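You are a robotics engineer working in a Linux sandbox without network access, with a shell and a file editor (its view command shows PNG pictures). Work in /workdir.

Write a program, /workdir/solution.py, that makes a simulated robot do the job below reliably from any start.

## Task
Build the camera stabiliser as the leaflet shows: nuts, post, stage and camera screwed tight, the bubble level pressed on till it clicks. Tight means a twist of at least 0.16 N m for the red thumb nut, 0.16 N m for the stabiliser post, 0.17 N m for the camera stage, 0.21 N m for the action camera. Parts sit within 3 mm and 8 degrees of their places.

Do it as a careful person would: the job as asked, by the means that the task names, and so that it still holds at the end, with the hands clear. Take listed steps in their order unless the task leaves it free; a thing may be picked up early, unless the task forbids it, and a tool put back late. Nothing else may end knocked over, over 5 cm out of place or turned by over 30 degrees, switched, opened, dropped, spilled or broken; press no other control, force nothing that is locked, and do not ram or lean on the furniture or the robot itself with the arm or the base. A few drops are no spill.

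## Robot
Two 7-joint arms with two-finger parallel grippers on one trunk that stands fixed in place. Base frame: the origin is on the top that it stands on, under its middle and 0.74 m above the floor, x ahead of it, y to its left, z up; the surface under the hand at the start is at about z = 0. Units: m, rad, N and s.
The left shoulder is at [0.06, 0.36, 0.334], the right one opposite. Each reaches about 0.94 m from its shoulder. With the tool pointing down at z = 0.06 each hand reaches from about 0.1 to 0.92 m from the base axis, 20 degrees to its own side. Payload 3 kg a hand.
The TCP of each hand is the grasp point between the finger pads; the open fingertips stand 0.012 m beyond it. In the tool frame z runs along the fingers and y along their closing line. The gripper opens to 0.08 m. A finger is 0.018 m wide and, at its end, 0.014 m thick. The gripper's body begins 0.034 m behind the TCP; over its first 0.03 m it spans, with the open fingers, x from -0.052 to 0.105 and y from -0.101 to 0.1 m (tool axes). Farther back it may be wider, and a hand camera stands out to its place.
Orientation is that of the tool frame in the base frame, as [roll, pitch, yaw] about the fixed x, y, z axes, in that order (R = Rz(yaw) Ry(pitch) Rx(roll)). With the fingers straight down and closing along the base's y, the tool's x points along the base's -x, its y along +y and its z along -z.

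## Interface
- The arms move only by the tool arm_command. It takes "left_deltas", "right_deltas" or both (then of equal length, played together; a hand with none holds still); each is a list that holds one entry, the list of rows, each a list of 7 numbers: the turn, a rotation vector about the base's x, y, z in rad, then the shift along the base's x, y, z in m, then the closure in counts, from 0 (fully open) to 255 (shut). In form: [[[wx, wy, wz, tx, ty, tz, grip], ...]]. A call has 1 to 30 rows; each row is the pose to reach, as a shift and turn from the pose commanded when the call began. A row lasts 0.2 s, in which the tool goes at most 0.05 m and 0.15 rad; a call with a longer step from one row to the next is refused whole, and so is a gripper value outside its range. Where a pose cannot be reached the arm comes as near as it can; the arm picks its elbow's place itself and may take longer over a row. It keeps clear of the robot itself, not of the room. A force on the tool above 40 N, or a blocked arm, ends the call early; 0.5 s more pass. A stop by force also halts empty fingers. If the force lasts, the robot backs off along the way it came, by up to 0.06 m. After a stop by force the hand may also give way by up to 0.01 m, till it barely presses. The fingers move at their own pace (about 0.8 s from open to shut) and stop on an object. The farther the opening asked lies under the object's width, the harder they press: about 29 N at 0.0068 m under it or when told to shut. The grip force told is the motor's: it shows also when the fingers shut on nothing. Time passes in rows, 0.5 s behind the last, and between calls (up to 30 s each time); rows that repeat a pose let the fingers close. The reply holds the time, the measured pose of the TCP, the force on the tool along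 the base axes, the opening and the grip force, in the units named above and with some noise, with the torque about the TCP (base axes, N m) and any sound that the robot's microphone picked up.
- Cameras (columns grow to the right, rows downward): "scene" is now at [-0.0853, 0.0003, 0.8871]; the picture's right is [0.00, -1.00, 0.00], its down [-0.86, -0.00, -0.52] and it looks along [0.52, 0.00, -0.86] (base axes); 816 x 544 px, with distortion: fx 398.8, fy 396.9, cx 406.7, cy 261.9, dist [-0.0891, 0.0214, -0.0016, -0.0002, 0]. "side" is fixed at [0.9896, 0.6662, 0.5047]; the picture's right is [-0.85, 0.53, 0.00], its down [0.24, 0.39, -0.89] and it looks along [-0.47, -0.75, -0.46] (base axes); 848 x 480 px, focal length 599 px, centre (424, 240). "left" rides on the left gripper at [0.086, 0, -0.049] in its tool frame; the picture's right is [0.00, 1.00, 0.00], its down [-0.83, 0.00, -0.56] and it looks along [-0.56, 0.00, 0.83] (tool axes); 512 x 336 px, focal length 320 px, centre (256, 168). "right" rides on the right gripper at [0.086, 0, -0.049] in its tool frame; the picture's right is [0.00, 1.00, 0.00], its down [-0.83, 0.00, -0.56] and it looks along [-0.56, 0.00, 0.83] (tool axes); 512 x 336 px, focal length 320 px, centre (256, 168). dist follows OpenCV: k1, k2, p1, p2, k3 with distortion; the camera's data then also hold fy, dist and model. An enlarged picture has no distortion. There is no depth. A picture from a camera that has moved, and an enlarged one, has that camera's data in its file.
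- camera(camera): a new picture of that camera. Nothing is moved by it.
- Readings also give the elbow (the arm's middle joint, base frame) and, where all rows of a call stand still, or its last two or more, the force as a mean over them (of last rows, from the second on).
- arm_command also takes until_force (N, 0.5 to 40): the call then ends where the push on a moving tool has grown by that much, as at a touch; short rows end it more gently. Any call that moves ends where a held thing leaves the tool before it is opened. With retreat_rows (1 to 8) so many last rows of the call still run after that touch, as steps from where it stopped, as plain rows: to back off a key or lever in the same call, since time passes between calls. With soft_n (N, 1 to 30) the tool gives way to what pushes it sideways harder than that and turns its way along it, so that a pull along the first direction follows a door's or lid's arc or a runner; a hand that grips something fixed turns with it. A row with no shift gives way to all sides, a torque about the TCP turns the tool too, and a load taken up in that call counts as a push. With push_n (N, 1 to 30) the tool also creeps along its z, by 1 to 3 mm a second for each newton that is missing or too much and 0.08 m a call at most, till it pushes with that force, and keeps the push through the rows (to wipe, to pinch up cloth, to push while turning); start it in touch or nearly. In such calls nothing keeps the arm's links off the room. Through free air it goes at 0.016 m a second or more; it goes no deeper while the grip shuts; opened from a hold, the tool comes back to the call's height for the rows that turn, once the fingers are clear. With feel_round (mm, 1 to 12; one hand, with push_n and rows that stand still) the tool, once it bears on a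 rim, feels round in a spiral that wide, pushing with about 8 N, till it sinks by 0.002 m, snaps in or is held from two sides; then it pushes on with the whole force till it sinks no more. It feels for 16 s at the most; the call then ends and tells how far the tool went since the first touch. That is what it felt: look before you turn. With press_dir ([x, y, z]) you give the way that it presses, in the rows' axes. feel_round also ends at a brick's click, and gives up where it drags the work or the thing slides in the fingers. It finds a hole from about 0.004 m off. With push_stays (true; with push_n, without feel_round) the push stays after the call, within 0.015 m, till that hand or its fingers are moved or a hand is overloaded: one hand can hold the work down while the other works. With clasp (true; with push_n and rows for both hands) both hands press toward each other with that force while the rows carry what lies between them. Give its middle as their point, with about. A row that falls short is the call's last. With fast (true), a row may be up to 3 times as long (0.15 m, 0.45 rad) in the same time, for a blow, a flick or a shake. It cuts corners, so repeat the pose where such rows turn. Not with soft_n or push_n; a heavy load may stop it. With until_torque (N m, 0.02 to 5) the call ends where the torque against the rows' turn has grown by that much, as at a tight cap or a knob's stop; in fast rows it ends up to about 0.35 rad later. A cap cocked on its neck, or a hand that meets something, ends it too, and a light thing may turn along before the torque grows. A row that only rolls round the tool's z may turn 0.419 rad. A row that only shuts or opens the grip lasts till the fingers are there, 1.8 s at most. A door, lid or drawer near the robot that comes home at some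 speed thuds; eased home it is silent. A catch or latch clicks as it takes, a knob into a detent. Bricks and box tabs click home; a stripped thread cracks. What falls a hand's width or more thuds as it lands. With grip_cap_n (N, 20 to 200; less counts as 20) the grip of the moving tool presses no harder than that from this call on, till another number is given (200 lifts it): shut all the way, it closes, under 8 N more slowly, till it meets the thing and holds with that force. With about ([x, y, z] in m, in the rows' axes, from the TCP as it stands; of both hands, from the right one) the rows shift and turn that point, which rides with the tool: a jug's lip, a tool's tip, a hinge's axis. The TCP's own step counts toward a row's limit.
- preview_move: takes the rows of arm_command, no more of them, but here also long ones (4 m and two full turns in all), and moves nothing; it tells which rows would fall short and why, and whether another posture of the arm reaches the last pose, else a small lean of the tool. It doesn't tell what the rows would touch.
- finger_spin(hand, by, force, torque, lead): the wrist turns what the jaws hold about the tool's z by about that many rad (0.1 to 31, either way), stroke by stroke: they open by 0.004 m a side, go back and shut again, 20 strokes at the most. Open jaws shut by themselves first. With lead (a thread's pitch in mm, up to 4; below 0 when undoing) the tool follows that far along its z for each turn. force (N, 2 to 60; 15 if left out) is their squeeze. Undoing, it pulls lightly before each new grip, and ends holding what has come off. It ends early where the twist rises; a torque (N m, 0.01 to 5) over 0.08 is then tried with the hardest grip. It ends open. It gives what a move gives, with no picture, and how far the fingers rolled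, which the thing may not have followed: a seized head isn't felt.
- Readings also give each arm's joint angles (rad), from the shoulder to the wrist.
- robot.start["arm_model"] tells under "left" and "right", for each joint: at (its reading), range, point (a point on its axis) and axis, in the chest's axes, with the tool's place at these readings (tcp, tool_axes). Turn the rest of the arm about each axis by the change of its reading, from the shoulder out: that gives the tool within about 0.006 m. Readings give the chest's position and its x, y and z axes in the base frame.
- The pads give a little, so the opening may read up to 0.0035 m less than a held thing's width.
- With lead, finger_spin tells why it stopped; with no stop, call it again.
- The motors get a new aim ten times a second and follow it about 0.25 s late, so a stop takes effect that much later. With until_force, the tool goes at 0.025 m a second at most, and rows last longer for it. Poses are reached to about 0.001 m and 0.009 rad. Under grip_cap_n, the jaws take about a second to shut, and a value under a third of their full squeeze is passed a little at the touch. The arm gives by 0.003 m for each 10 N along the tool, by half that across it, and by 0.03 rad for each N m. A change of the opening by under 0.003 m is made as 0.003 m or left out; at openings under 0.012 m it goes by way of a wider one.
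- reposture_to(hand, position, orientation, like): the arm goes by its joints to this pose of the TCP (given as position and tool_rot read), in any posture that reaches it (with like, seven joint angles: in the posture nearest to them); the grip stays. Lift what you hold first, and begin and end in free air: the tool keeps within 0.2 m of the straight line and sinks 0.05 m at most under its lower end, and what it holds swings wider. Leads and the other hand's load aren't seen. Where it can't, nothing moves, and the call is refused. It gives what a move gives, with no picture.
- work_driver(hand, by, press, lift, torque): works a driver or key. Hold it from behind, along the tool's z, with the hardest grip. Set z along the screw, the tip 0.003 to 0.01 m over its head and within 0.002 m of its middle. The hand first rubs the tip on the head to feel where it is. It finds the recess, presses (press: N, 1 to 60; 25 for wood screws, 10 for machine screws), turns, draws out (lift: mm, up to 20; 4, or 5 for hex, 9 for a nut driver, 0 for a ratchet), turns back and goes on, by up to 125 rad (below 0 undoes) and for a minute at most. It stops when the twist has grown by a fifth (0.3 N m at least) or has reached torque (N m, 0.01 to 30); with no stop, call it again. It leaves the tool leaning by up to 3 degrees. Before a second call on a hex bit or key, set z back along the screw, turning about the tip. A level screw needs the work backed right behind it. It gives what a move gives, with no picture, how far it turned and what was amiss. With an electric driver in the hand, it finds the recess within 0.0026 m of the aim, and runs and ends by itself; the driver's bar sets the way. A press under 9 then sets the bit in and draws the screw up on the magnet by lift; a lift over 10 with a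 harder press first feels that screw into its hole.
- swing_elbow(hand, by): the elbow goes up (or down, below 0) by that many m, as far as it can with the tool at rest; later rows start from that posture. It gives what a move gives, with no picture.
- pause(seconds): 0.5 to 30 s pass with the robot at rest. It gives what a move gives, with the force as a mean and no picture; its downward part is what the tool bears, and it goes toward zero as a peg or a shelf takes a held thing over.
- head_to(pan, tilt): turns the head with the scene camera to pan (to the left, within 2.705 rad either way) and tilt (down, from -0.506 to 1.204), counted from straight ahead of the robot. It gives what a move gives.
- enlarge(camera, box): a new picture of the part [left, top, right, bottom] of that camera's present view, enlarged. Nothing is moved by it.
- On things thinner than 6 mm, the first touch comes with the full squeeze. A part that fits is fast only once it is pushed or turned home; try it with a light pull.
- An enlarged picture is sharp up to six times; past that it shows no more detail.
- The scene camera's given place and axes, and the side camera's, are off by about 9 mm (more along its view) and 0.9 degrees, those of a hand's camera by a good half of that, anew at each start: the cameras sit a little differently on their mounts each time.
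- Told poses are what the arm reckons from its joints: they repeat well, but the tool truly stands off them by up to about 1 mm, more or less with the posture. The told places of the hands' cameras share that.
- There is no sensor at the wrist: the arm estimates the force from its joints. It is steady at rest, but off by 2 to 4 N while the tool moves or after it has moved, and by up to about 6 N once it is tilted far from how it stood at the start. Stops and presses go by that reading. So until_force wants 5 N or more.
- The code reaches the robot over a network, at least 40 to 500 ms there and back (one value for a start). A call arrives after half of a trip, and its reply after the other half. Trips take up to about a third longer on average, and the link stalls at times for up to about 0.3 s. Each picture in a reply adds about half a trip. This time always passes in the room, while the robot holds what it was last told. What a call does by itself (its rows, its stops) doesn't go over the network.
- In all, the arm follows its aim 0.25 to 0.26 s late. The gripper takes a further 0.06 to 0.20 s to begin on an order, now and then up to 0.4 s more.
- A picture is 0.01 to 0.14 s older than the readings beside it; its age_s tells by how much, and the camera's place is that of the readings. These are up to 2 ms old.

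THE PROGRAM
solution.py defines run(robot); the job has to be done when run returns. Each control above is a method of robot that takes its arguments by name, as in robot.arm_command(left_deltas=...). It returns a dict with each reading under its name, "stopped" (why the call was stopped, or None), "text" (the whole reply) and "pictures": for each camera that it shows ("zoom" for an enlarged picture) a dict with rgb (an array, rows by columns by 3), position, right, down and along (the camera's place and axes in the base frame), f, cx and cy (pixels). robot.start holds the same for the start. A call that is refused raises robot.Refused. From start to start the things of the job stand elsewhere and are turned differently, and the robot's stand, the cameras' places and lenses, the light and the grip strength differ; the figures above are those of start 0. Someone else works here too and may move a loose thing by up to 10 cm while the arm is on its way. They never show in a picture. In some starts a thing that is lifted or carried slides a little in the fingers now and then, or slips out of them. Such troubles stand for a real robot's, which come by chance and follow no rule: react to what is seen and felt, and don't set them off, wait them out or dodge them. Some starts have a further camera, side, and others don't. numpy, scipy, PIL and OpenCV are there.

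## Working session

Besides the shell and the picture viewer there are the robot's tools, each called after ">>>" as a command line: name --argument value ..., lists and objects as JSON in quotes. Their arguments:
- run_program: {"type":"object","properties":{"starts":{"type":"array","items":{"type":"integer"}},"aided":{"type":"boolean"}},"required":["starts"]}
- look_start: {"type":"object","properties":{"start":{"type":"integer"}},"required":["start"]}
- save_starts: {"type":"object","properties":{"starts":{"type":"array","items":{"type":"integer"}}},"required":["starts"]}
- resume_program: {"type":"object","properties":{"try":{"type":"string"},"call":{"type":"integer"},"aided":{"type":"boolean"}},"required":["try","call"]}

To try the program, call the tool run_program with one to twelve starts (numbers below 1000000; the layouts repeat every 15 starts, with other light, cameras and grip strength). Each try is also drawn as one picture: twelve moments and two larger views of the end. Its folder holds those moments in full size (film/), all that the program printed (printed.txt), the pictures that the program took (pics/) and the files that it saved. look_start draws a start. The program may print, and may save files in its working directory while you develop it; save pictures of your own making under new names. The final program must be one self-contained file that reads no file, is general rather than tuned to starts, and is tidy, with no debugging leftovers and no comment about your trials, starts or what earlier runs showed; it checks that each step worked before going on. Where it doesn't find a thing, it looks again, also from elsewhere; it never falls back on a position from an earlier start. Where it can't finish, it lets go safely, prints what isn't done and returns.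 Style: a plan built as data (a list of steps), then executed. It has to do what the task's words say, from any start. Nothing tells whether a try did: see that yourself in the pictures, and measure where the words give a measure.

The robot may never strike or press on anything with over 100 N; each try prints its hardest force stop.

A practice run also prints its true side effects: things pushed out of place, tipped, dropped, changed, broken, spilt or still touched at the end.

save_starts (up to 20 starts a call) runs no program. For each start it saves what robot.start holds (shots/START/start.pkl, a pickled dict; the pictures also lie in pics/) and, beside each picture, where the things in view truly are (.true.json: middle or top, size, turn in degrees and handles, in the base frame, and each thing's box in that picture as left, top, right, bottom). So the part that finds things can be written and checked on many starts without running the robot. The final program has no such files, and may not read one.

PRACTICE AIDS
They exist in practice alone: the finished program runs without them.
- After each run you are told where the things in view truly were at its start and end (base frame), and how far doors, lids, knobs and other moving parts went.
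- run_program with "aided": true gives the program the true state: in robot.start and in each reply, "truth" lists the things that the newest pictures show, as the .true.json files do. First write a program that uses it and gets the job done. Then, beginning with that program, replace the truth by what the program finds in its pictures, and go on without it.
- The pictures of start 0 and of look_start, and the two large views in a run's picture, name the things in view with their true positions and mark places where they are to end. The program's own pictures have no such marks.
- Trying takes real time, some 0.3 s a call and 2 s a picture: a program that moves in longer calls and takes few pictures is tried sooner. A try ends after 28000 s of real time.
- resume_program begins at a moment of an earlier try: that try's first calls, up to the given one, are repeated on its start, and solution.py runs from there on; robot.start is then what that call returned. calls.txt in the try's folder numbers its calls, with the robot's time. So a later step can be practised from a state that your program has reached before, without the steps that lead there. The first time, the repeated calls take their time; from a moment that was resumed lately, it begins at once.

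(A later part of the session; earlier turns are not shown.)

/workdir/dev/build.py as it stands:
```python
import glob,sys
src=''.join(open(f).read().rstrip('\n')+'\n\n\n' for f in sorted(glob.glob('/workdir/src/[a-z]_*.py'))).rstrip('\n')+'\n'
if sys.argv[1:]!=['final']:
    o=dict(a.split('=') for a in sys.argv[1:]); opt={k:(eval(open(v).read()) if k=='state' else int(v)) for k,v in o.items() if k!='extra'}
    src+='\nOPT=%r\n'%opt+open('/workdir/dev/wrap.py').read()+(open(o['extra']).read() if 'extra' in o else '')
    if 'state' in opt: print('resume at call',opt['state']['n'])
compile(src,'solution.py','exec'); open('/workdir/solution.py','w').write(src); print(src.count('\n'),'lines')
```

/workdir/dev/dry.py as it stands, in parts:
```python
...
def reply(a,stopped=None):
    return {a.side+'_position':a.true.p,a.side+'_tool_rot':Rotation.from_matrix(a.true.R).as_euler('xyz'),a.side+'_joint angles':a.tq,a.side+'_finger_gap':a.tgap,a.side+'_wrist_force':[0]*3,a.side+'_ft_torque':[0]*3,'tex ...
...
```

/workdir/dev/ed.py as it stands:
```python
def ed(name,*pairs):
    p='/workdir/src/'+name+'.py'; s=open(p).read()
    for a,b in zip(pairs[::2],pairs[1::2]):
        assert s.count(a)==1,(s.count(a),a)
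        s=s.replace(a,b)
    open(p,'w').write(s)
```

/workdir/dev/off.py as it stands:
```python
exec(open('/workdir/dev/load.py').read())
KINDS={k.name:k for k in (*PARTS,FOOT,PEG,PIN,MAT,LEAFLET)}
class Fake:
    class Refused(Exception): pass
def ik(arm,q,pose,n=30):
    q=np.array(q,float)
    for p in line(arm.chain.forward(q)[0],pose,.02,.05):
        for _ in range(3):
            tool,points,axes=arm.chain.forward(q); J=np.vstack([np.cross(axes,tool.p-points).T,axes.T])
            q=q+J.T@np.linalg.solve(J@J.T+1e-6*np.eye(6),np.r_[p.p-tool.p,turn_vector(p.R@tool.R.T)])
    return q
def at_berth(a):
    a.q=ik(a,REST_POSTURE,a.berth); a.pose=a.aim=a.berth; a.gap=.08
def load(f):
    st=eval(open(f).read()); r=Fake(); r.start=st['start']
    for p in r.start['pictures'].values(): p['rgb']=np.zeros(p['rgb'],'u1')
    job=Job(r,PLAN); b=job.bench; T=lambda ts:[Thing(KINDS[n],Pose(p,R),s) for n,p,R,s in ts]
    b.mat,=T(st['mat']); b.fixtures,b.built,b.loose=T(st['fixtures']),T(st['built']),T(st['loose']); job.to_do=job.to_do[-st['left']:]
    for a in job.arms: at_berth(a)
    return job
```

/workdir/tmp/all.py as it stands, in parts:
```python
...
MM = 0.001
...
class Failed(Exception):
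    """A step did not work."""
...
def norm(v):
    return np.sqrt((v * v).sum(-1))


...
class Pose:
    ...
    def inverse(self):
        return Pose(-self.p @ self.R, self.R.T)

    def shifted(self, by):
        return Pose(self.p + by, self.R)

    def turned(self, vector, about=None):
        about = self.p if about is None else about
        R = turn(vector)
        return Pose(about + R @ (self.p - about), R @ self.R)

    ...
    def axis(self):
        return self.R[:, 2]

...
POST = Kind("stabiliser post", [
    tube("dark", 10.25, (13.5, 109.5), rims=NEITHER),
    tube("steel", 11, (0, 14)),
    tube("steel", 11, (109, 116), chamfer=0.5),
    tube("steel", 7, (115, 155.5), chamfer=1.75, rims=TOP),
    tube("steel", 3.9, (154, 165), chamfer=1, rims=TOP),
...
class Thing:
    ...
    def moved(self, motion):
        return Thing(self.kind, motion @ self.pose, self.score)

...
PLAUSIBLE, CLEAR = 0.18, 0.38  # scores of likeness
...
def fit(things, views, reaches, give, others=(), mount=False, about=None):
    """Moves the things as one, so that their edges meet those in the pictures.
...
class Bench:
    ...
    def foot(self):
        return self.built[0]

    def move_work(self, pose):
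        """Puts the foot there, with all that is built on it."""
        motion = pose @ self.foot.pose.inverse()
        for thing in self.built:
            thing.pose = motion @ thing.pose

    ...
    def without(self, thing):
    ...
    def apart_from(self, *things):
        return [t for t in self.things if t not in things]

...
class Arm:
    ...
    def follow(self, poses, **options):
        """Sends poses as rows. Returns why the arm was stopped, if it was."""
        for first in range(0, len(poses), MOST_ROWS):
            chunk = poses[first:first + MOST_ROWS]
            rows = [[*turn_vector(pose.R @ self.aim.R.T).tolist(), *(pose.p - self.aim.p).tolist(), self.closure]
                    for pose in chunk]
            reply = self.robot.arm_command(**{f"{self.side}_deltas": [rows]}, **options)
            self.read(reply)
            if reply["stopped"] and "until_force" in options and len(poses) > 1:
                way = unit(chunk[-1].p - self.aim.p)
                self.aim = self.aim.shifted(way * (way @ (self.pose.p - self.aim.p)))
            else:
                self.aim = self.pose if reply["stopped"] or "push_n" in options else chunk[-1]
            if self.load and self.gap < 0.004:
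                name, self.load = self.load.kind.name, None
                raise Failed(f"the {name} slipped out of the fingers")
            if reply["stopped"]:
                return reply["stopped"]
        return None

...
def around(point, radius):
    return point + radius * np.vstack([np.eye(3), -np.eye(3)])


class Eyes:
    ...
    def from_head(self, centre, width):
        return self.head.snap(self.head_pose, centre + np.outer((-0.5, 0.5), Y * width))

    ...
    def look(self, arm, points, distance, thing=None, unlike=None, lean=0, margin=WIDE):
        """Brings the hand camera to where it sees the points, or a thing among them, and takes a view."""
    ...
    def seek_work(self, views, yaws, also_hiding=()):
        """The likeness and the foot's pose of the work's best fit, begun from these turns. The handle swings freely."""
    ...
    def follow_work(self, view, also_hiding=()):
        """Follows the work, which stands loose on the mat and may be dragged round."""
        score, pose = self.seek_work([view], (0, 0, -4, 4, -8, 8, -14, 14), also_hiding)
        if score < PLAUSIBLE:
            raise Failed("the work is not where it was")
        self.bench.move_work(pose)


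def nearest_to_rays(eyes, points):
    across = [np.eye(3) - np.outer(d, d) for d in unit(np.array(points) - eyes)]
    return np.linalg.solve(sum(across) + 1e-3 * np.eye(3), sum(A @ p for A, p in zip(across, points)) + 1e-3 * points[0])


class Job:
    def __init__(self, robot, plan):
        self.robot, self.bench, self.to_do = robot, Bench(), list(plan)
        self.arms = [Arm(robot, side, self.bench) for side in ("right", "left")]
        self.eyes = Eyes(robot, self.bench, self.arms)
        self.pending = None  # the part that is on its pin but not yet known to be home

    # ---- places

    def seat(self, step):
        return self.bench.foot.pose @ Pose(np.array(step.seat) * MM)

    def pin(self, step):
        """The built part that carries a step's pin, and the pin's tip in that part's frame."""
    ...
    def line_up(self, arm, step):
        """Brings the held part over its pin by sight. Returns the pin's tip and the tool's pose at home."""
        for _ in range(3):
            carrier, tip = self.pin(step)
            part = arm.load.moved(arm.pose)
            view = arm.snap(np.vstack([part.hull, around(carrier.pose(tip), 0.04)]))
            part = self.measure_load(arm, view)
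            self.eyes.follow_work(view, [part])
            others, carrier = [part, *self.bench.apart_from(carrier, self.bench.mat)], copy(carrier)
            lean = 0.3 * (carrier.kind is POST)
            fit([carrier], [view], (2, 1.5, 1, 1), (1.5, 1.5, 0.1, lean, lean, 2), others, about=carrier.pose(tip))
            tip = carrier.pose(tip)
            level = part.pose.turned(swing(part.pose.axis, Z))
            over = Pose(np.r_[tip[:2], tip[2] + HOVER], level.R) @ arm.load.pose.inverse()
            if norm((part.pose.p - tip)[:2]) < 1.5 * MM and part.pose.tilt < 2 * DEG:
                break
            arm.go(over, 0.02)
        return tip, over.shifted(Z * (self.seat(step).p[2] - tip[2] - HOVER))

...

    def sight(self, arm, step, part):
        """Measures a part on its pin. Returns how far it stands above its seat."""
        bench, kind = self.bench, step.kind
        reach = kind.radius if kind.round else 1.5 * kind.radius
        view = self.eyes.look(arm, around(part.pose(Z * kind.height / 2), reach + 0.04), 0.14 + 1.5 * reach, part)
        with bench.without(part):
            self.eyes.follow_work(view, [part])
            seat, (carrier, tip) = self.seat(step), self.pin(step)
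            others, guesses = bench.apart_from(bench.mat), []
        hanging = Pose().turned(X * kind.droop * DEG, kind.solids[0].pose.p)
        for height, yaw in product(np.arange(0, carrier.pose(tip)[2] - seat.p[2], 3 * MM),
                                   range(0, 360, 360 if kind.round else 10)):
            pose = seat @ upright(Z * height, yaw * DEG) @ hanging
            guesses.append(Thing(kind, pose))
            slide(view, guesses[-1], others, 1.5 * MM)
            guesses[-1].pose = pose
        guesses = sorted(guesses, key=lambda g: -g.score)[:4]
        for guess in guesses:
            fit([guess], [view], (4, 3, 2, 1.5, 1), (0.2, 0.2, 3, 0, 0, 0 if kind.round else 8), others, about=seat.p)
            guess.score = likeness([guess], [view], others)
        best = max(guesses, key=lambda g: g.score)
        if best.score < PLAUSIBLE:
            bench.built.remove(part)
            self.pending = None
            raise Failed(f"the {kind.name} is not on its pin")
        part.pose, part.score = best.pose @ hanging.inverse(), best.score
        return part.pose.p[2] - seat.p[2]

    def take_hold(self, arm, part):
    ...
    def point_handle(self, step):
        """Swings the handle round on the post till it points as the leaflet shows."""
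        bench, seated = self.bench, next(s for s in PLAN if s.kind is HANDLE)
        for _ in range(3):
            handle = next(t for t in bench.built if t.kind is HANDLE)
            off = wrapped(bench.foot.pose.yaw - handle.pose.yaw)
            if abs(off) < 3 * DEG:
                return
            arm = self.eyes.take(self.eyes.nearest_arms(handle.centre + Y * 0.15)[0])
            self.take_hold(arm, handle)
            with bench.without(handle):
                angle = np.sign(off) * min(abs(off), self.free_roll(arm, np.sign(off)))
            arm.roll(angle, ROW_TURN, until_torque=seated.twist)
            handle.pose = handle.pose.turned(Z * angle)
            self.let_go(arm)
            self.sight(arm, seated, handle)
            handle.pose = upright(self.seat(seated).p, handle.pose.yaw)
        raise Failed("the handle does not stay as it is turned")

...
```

View /workdir/tmp/m.png

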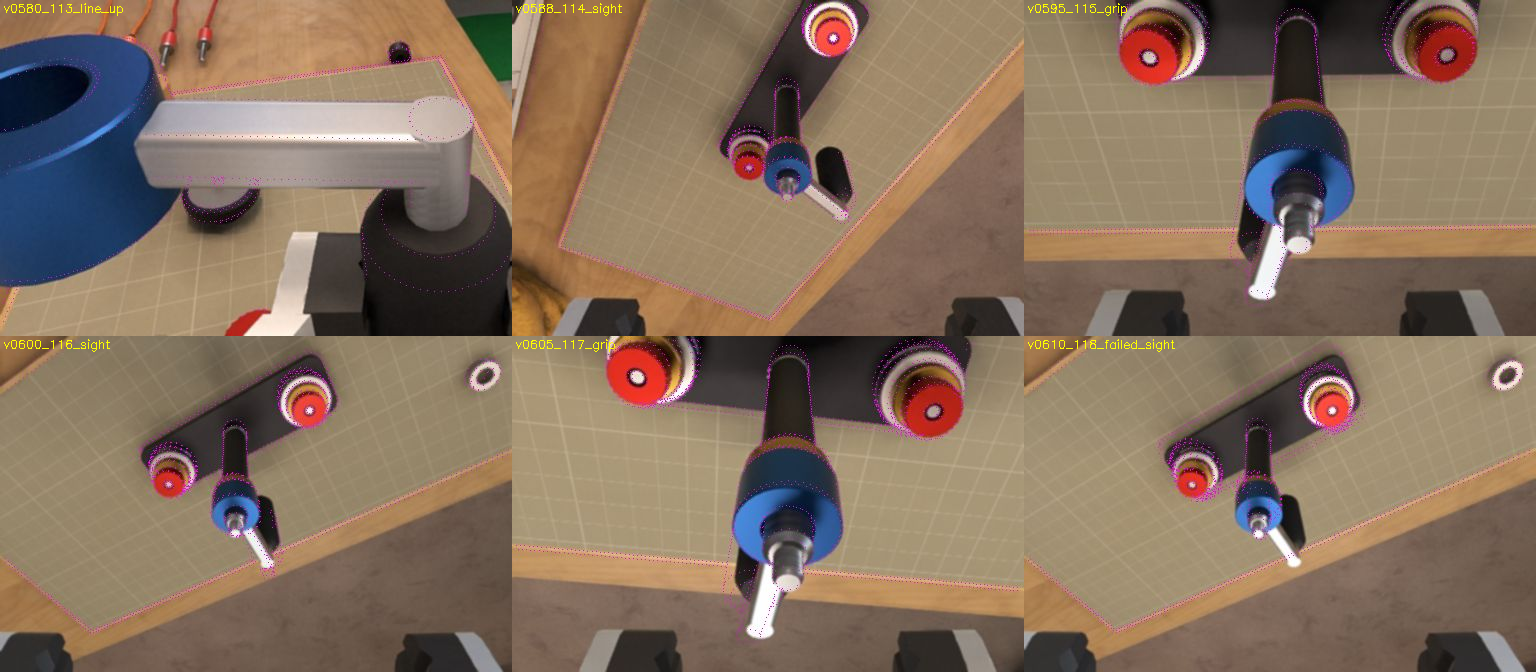

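```bash
cd /workdir; cp -r src tmp/src_0730; grep -h "out of reach" runs/020_*/log.txt | sed 's/.*\] \(left\|right\) hand out/\1 hand out/' | cut -c1-330; grep -h "left the tool" runs/020_*/log.txt | head -5 | cut -c1-330; for s in 15 16 17 18 19 20 21 22 23 25; do echo "--- $s"; sort runs/020_start$s/printed.txt | uniq -c | cut -c1-200 | head -14; done
```

```text
left hand out of reach, approached as far as the arm can: row 7 (row 7: the arm would meet the other arm; short by 0.005 m and 0.07 rad)
  172  338.0   . l  n3 g0 p [ 293.7 -416.6  156. ] yaw -56.7 tilt 17.6 F [0.8, -0.1, 0.9] T [0.17, 0.06, 0.15] gap 79.9 gf 0 el 0.40 q  left hand out of reach, approached as far as the arm can: row 1 (row 1: the arm would meet the other arm; short by 0.017 m and 0.0 rad)
  173  338.8   . l  n8 g0 p [ 293.7 -416.6  156. ] yaw -56.7 tilt 17.6 F [0.8, -0.1, 0.9] T [0.17, 0.05, 0.14] gap 79.9 gf 0 el 0.40 q  left hand out of reach, approached as far as the arm can: row 1 (row 1: the arm would meet the other arm; short by 0.041 m and 0.0 rad)
left hand out of reach, approached as far as the arm can: row 23 (row 23: the arm would meet the other arm; short by 0.043 m and 0.017 rad)
left hand out of reach, approached as far as the arm can: row 23 (row 23: the arm would meet the other arm; short by 0.043 m and 0.017 rad)
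left hand out of reach, approached as far as the arm can: row 23 (row 23: the arm would meet the other arm; short by 0.042 m and 0.017 rad)
left hand out of reach, approached as far as the arm can: row 23 (row 23: the arm would meet the other arm; short by 0.042 m and 0.017 rad)
left hand out of reach, approached as far as the arm can: row 23 (row 23: the arm would meet the other arm; short by 0.043 m and 0.017 rad)
left hand out of reach, approached as far as the arm can: row 23 (row 23: the arm would meet the other arm; short by 0.043 m and 0.017 rad)
right hand out of reach, approached as far as the arm can: row 26 (row 26: the arm would meet the other arm; short by 0.003 m and 0.14 rad)
  441  823.5   . r  n5 g0 p [237.5 258.7 225.5] yaw -129.4 tilt 0.3 F [0.2, -0.6, -0.1] T [0.3, -0.07, -0.15] gap 79.9 gf 0 el 0.56 q  right hand out of reach, approached as far as the arm can: row 1 (row 1: the arm would meet the other arm; short by 0.015 m and 0.0 rad)
right hand out of reach, approached as far as the arm can: row 26 (row 26: the arm would meet the other arm; short by 0.004 m and 0.157 rad)
  458  871.8   . r  n5 g0 p [237.6 259.1 224.8] yaw -130.1 tilt 0.2 F [1.1, -0.4, -0.6] T [0.12, 0.21, -0.1] gap 79.9 gf 0 el 0.56 q  right hand out of reach, approached as far as the arm can: row 1 (row 1: the arm would meet the other arm; short by 0.017 m and 0.0 rad)
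right hand out of reach, approached as far as the arm can: row 26 (row 26: the arm would meet the other arm; short by 0.003 m and 0.14 rad)
  475  918.7   . r  n5 g0 p [238.5 259.  229.7] yaw -129.4 tilt 0.1 F [-1.5, -0.5, 0.5] T [0.06, -0.19, -0.07] gap 79.9 gf 0 el 0.55 q  right hand out of reach, approached as far as the arm can: row 1 (row 1: the arm would meet the other arm; short by 0.012 m and 0.0 rad)
right hand out of reach, approached as far as the arm can: row 26 (row 26: the arm would meet the other arm; short by 0.003 m and 0.122 rad)
  492  964.5   . r  n5 g0 p [238.5 260.3 236.5] yaw -128.0 tilt 0.4 F [0.0, 0.1, 0.8] T [0.15, 0.03, -0.16] gap 79.9 gf 0 el 0.55 q  right hand out of reach, approached as far as the arm can: row 1 (row 1: the arm would meet the other arm; short by 0.006 m and 0.0 rad)
right hand out of reach, approached as far as the arm can: row 19 (row 19: the arm would meet the other arm; short by 0.008 m and 0.0 rad)
  273  490.4     . r  n4 g255 _force=8 p [ 550.3 -243.7   40.9] yaw -10.1 tilt 37.2 F [-0.4, -0.3, 2.1] T [0.01, -0.25, -0.16] gap 0.0 gf 26 el 0.51 q  stopped in row 4: the held thing left the tool; 
  207  341.9     . r  n13 g255 p [ 553.3 -320.1   63. ] yaw -104.6 tilt 20.5 F [0.7, 0.2, -2.3] T [0.03, 0.17, -0.19] gap 0.0 gf 25 el 0.52 q [ 1.2  0.8 -1.   2.2  0.6  0.8  1.6] stopped in row 11: the held thing left the tool; 
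  121  208.5    . r  n2 g255 p [ 389.  -518.7   68.5] yaw 91.0 tilt 0.4 F [0.1, -0.5, -1.8] T [0.05, 0.22, -0.31] gap 21.9 gf 0 el 0.63 q  stopped in row 2: the held thing left the tool; 
  480  906.5  . l  n14 g255 p [511.7 101.1 119.2] yaw 73.3 tilt 27.5 F [2.1, 1.6, -0.5] T [-0.01, 0.37, -0.24] gap 0.0 gf 20 el 0.62 q [0.1 0.3 0.5 2.4 1.1 0.2 0.8] stopped in row 4: the held thing left the tool; 
   57  106.8    . r  n2 g255 p [ 564.8 -290.2   80.4] yaw -87.4 tilt 0.4 F [1.1, 3.1, 1.9] T [-0.17, 0.0, -0.07] gap 16.4 gf 0 el 0.60 q  stopped in row 2: the held thing left the tool; 
--- 15
      1 
      1     best = max(guesses, key=lambda g: g.score)
      1     height = self.sight(arm, step, self.pending)
      1     r=f(self,*a,**k)
      1     return f(job,step)
      1     self.mount(step, self.turn_tight, 1.5 * MM)
      1     ~~~~~~~~~~^^^^^^^^^^^^^^^^^^^^^^^^^^^^^^^^^
      1   File "solution.py", line 1648, in sight
      1   File "solution.py", line 1686, in mount
      1   File "solution.py", line 1750, in screw_on
      1   File "solution.py", line 1919, in g
      1   File "solution.py", line 1964, in g
      1 ValueError: max() iterable argument is empty
      1 left 9 t 919.7 wall 2356
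--- 16
      1 left 13 t 700.1 wall 967
      1 put on a large counterweight: the arm was held up on its way
      1 put on a large counterweight: the fingers did not close well on the large counterweight
      1 put on a large counterweight: the large counterweight is not where it was seen
      3 put on a large counterweight: the two views of the large counterweight do not agree
      6 put on a small counterweight: the arm was held up on its way
--- 17
      1 left 7 t 1270.1 wall 2805
      1 put on the handle: found no place to put the gimbal handle down
      2 put on the handle: the fingers met something on their way to the gimbal handle
      3 put on the handle: the work is not where it was
      1 screw on a thumb nut: the work is not where it was
--- 18
      1 left 7 t 1115.9 wall 2235
      4 put on the handle: the arm was held up on its way
      2 put on the handle: the work is not where it was
--- 19
      1 left 9 t 1075.7 wall 2319
      1 screw on a thumb nut: the red thumb nut slipped out of the fingers
      1 screw on the post: found no way to grip the stabiliser post on its pin
      2 screw on the post: no stabiliser post is to be seen
      1 screw on the post: the stabiliser post is not on its pin
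      1 screw on the post: the stabiliser post is not where it was seen
      1 screw on the post: the work is not where it was
--- 20
      1 
      1           ~~~~~~~~~~~~~^^
      1     else: job.carry_out()
      1     handle = next(t for t in bench.built if t.kind is HANDLE)
      1     return f(job,step)
      1     step.action(self, step)
      1     ~~~~~~~~~~~^^^^^^^^^^^^
      1   File "solution.py", line 1773, in point_handle
      1   File "solution.py", line 1817, in carry_out
      1   File "solution.py", line 1964, in g
      1   File "solution.py", line 1980, in run
      1 StopIteration
      1 Traceback (most recent call last):
      1 left 6 t 1325.1 wall 2689
--- 21
      1 left 7 t 1106.7 wall 2688
      1 put on a large counterweight: the large counterweight does not come up
      1 put on the handle: the gimbal handle slipped out of the fingers
      5 put on the handle: the work is not where it was
--- 22
      1 left 11 t 679.6 wall 2200
      6 screw on a thumb nut: the fingers met something on their way to the red thumb nut
--- 23
      1 left 15 t 609.5 wall 824
      6 put on a large counterweight: found no way to take the large counterweight
      1 put on a large counterweight: the arm was held up on its way
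      1 put on a large counterweight: the large counterweight does not come up
--- 25
      1 left 9 t 1883.8 wall 3712
      1 put on a large counterweight: the large counterweight has moved
      1 put on a small counterweight: the small counterweight slipped out of the fingers
      4 screw on the post: found no way to take the stabiliser post
      1 screw on the post: row 13 steps farther than a row can; nothing moved
      1 screw on the post: the work is not where it was
```

```bash
cd /workdir; cat > tmp/e1.py <<'EOF'
import sys; sys.path.insert(0,'/workdir/dev'); from ed import ed
ed('c_vision','''        motion = pose @ self.foot.pose.inverse()
        for thing in self.built:''','''        foot = self.foot.pose
        motion = Pose().turned(Z * (pose.yaw - foot.yaw), foot.p).shifted(pose.p - foot.p)
        for thing in self.built:''')
ed('d_arm','''            if self.load and self.gap < 0.004:''','''            if self.load and (self.gap < 0.004 or "left the tool" in str(reply["stopped"])):''')
ed('f_job','''        self.bench.move_work(pose)


def nearest''','''        self.bench.move_work(pose)

    def relate(self, part, pivot):
        """Finds with the head camera how a held part hangs over the work, turned about the upright through a pivot."""
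        bench = self.bench
        view = self.from_head((part.centre + bench.foot.centre) / 2, 0.36)
        score, seen = self.seek_work([view], (0, 0), [part])
        if score < PLAUSIBLE or norm(seen.p - bench.foot.pose.p) > 6 * MM:
            raise Failed("the work is not where it was")
        view.pose = view.pose.shifted(bench.foot.pose.p - seen.p)
        part = copy(part)
        fit([part], [view], (4, 3, 2, 1.5), (0.3, 0.7, 0.3, 0, 0, 2), bench.things, about=pivot)
        return part


def nearest''')
ed('f_job','''            self.eyes.follow_work(view, [part])
            others, carrier = [part, *self.bench.apart_from(carrier, self.bench.mat)], copy(carrier)
            lean = 0.3 * (carrier.kind is POST)
            fit([carrier], [view], (2, 1.5, 1, 1), (1.5, 1.5, 0.1, lean, lean, 2), others, about=carrier.pose(tip))
            tip = carrier.pose(tip)
''','''            if arm.pose.axis[2] < -0.7:
                self.eyes.follow_work(view, [part])
                others, carrier = [part, *self.bench.apart_from(carrier, self.bench.mat)], copy(carrier)
                lean = 0.3 * (carrier.kind is POST)
                fit([carrier], [view], (2, 1.5, 1, 1), (1.5, 1.5, 0.1, lean, lean, 2), others, about=carrier.pose(tip))
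            else:
                part = self.eyes.relate(part, arm.pose.p)
                arm.load = part.moved(arm.pose.inverse())
            tip = carrier.pose(tip)
''')
ed('f_job','''    def sight(self, arm, step, part):
        """Measures a part on its pin. Returns how far it stands above its seat."""
        bench, kind = self.bench, step.kind
        reach = kind.radius if kind.round else 1.5 * kind.radius
        view = self.eyes.look(arm, around(part.pose(Z * kind.height / 2), reach + 0.04), 0.14 + 1.5 * reach, part)
        with bench.without(part):
''','''    def sight(self, arm, step, part):
        """Measures a part on its pin, from a second side if need be. Tells whether it is there."""
        kind, view = step.kind, None
        reach = kind.radius if kind.round else 1.5 * kind.radius
        for _ in range(2):
            points = around(part.pose(Z * kind.height / 2), reach + 0.04)
            view = self.eyes.look(arm, points, 0.14 + 1.5 * reach, part, view)
            seen = self.find_on_pin(view, step, part)
            if seen.score > PLAUSIBLE:
                part.pose, part.score = seen.pose, seen.score
                return True
        return False

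    def find_on_pin(self, view, step, part):
        bench, kind = self.bench, step.kind
        with bench.without(part):
''','''        if best.score < PLAUSIBLE:
            bench.built.remove(part)
            self.pending = None
            raise Failed(f"the {kind.name} is not on its pin")
        part.pose, part.score = best.pose @ hanging.inverse(), best.score
        return part.pose.p[2] - seat.p[2]
''','''        return Thing(kind, best.pose @ hanging.inverse(), best.score)
''','''            height = self.sight(arm, step, self.pending)
''','''            if not self.sight(arm, step, self.pending):
                self.bench.built.remove(self.pending)
                self.pending = None
                raise Failed(f"the {step.kind.name} is not on its pin")
            height = self.pending.pose.p[2] - self.seat(step).p[2]
''','''            self.sight(arm, seated, handle)
''','''            if not self.sight(arm, seated, handle):
                raise Failed("the handle is not to be seen on the post")
''')
EOF
python tmp/e1.py; cat dev/ed.py; python dev/build.py state=runs/020_start20/state14.txt wall=3000 calls=1100; sed -n 586,592p runs/020_start20/calls.txt | cut -c1-150
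```

```text
def ed(name,*pairs):
    p='/workdir/src/'+name+'.py'; s=open(p).read()
    for a,b in zip(pairs[::2],pairs[1::2]):
        assert s.count(a)==1,(s.count(a),a)
        s=s.replace(a,b)
    open(p,'w').write(s)
resume at call 588
2010 lines
586 1259.0 s arm_command
587 1263.7 s arm_command
588 1264.1 s enlarge
589 1269.3 s arm_command
590 1272.9 s reposture_to
591 1277.3 s arm_command
592 1277.7 s enlarge
```

```bash
cd /workdir; (nohup python dev/dry.py runs/020_start*/state02.txt > tmp/dry020.txt 2>&1 &); sleep 2
```

```text
(no output)
```

>>> resume_program --try "020_start20" --call 588 --aided true

```text
start 20: the program ran to its end; ended at 1590 s after 126 calls; force stops 0; side effects: none; picture: runs/021_start20/film.png
truly, at the start (base frame, m): large counterweight middle [0.574, -0.135, 0.017], turned 63.0 degrees; large counterweight middle [0.378, -0.227, 0.017], turned -5.0 degrees; small counterweight middle [0.419, -0.105, 0.017], turned 56.0 degrees; large counterweight middle [0.624, -0.225, 0.017], turned -132.0 degrees; large counterweight middle [0.349, -0.072, 0.017], turned 141.0 degrees; small counterweight middle [0.391, -0.167, 0.017], turned 96.0 degrees; bearing ring middle [0.545, 0.301, 0.016], turned -135.0 degrees; gimbal handle middle [0.296, 0.151, 0.014], turned 161.0 degrees; top collar middle [0.576, 0.033, 0.018], turned 37.0 degrees; red thumb nut middle [0.567, -0.3, 0.019], turned 173.0 degrees; red thumb nut middle [0.519, -0.37, 0.007], turned -117.0 degrees; stabiliser post middle [0.41, 0.2, 0.095], turned 90.0 degrees; camera stage middle [0.466, 0.201, 0.026], turned 66.0 degrees; action camera middle [0.336, 0.288, 0.029], turned 6.0 degrees; bubble level middle [0.625, 0.365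, 0.011], turned -6.0 degrees; stabiliser foot middle [0.495, 0.0, 0.039], turned 90.0 degrees
truly, at the end (base frame, m): large counterweight middle [0.493, 0.068, 0.029], turned -10.0 degrees; large counterweight middle [0.494, 0.069, 0.039], turned -49.0 degrees; small counterweight middle [0.493, 0.069, 0.048], turned 13.0 degrees; large counterweight middle [0.492, -0.075, 0.039], turned -45.0 degrees; large counterweight middle [0.492, -0.075, 0.029], turned 52.0 degrees; small counterweight middle [0.492, -0.075, 0.048], turned 20.0 degrees; bearing ring middle [0.493, -0.004, 0.143], turned -74.0 degrees; gimbal handle middle [0.518, -0.004, 0.127], turned 87.0 degrees; top collar middle [0.493, -0.003, 0.173], turned 45.0 degrees; red thumb nut middle [0.493, 0.069, 0.06], turned 148.0 degrees; red thumb nut middle [0.492, -0.075, 0.06], turned 20.0 degrees; stabiliser post middle [0.493, -0.003, 0.107], turned -79.0 degrees; camera stage middle [0.493, -0.003, 0.193], turned 156.0 degrees; action camera middle [0.336, 0.288, 0.029], turned 7.0 degrees; bubble level middle [0.625, 0.365, 0.011], turned -6.0 degrees; orange patch plug middle [0.358, 0.439, 0.007], turned -8.0 degrees
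screw on the camera: the two views of the action camera do not agree
LIMIT
left 3 t 1589.7 wall 3003
```

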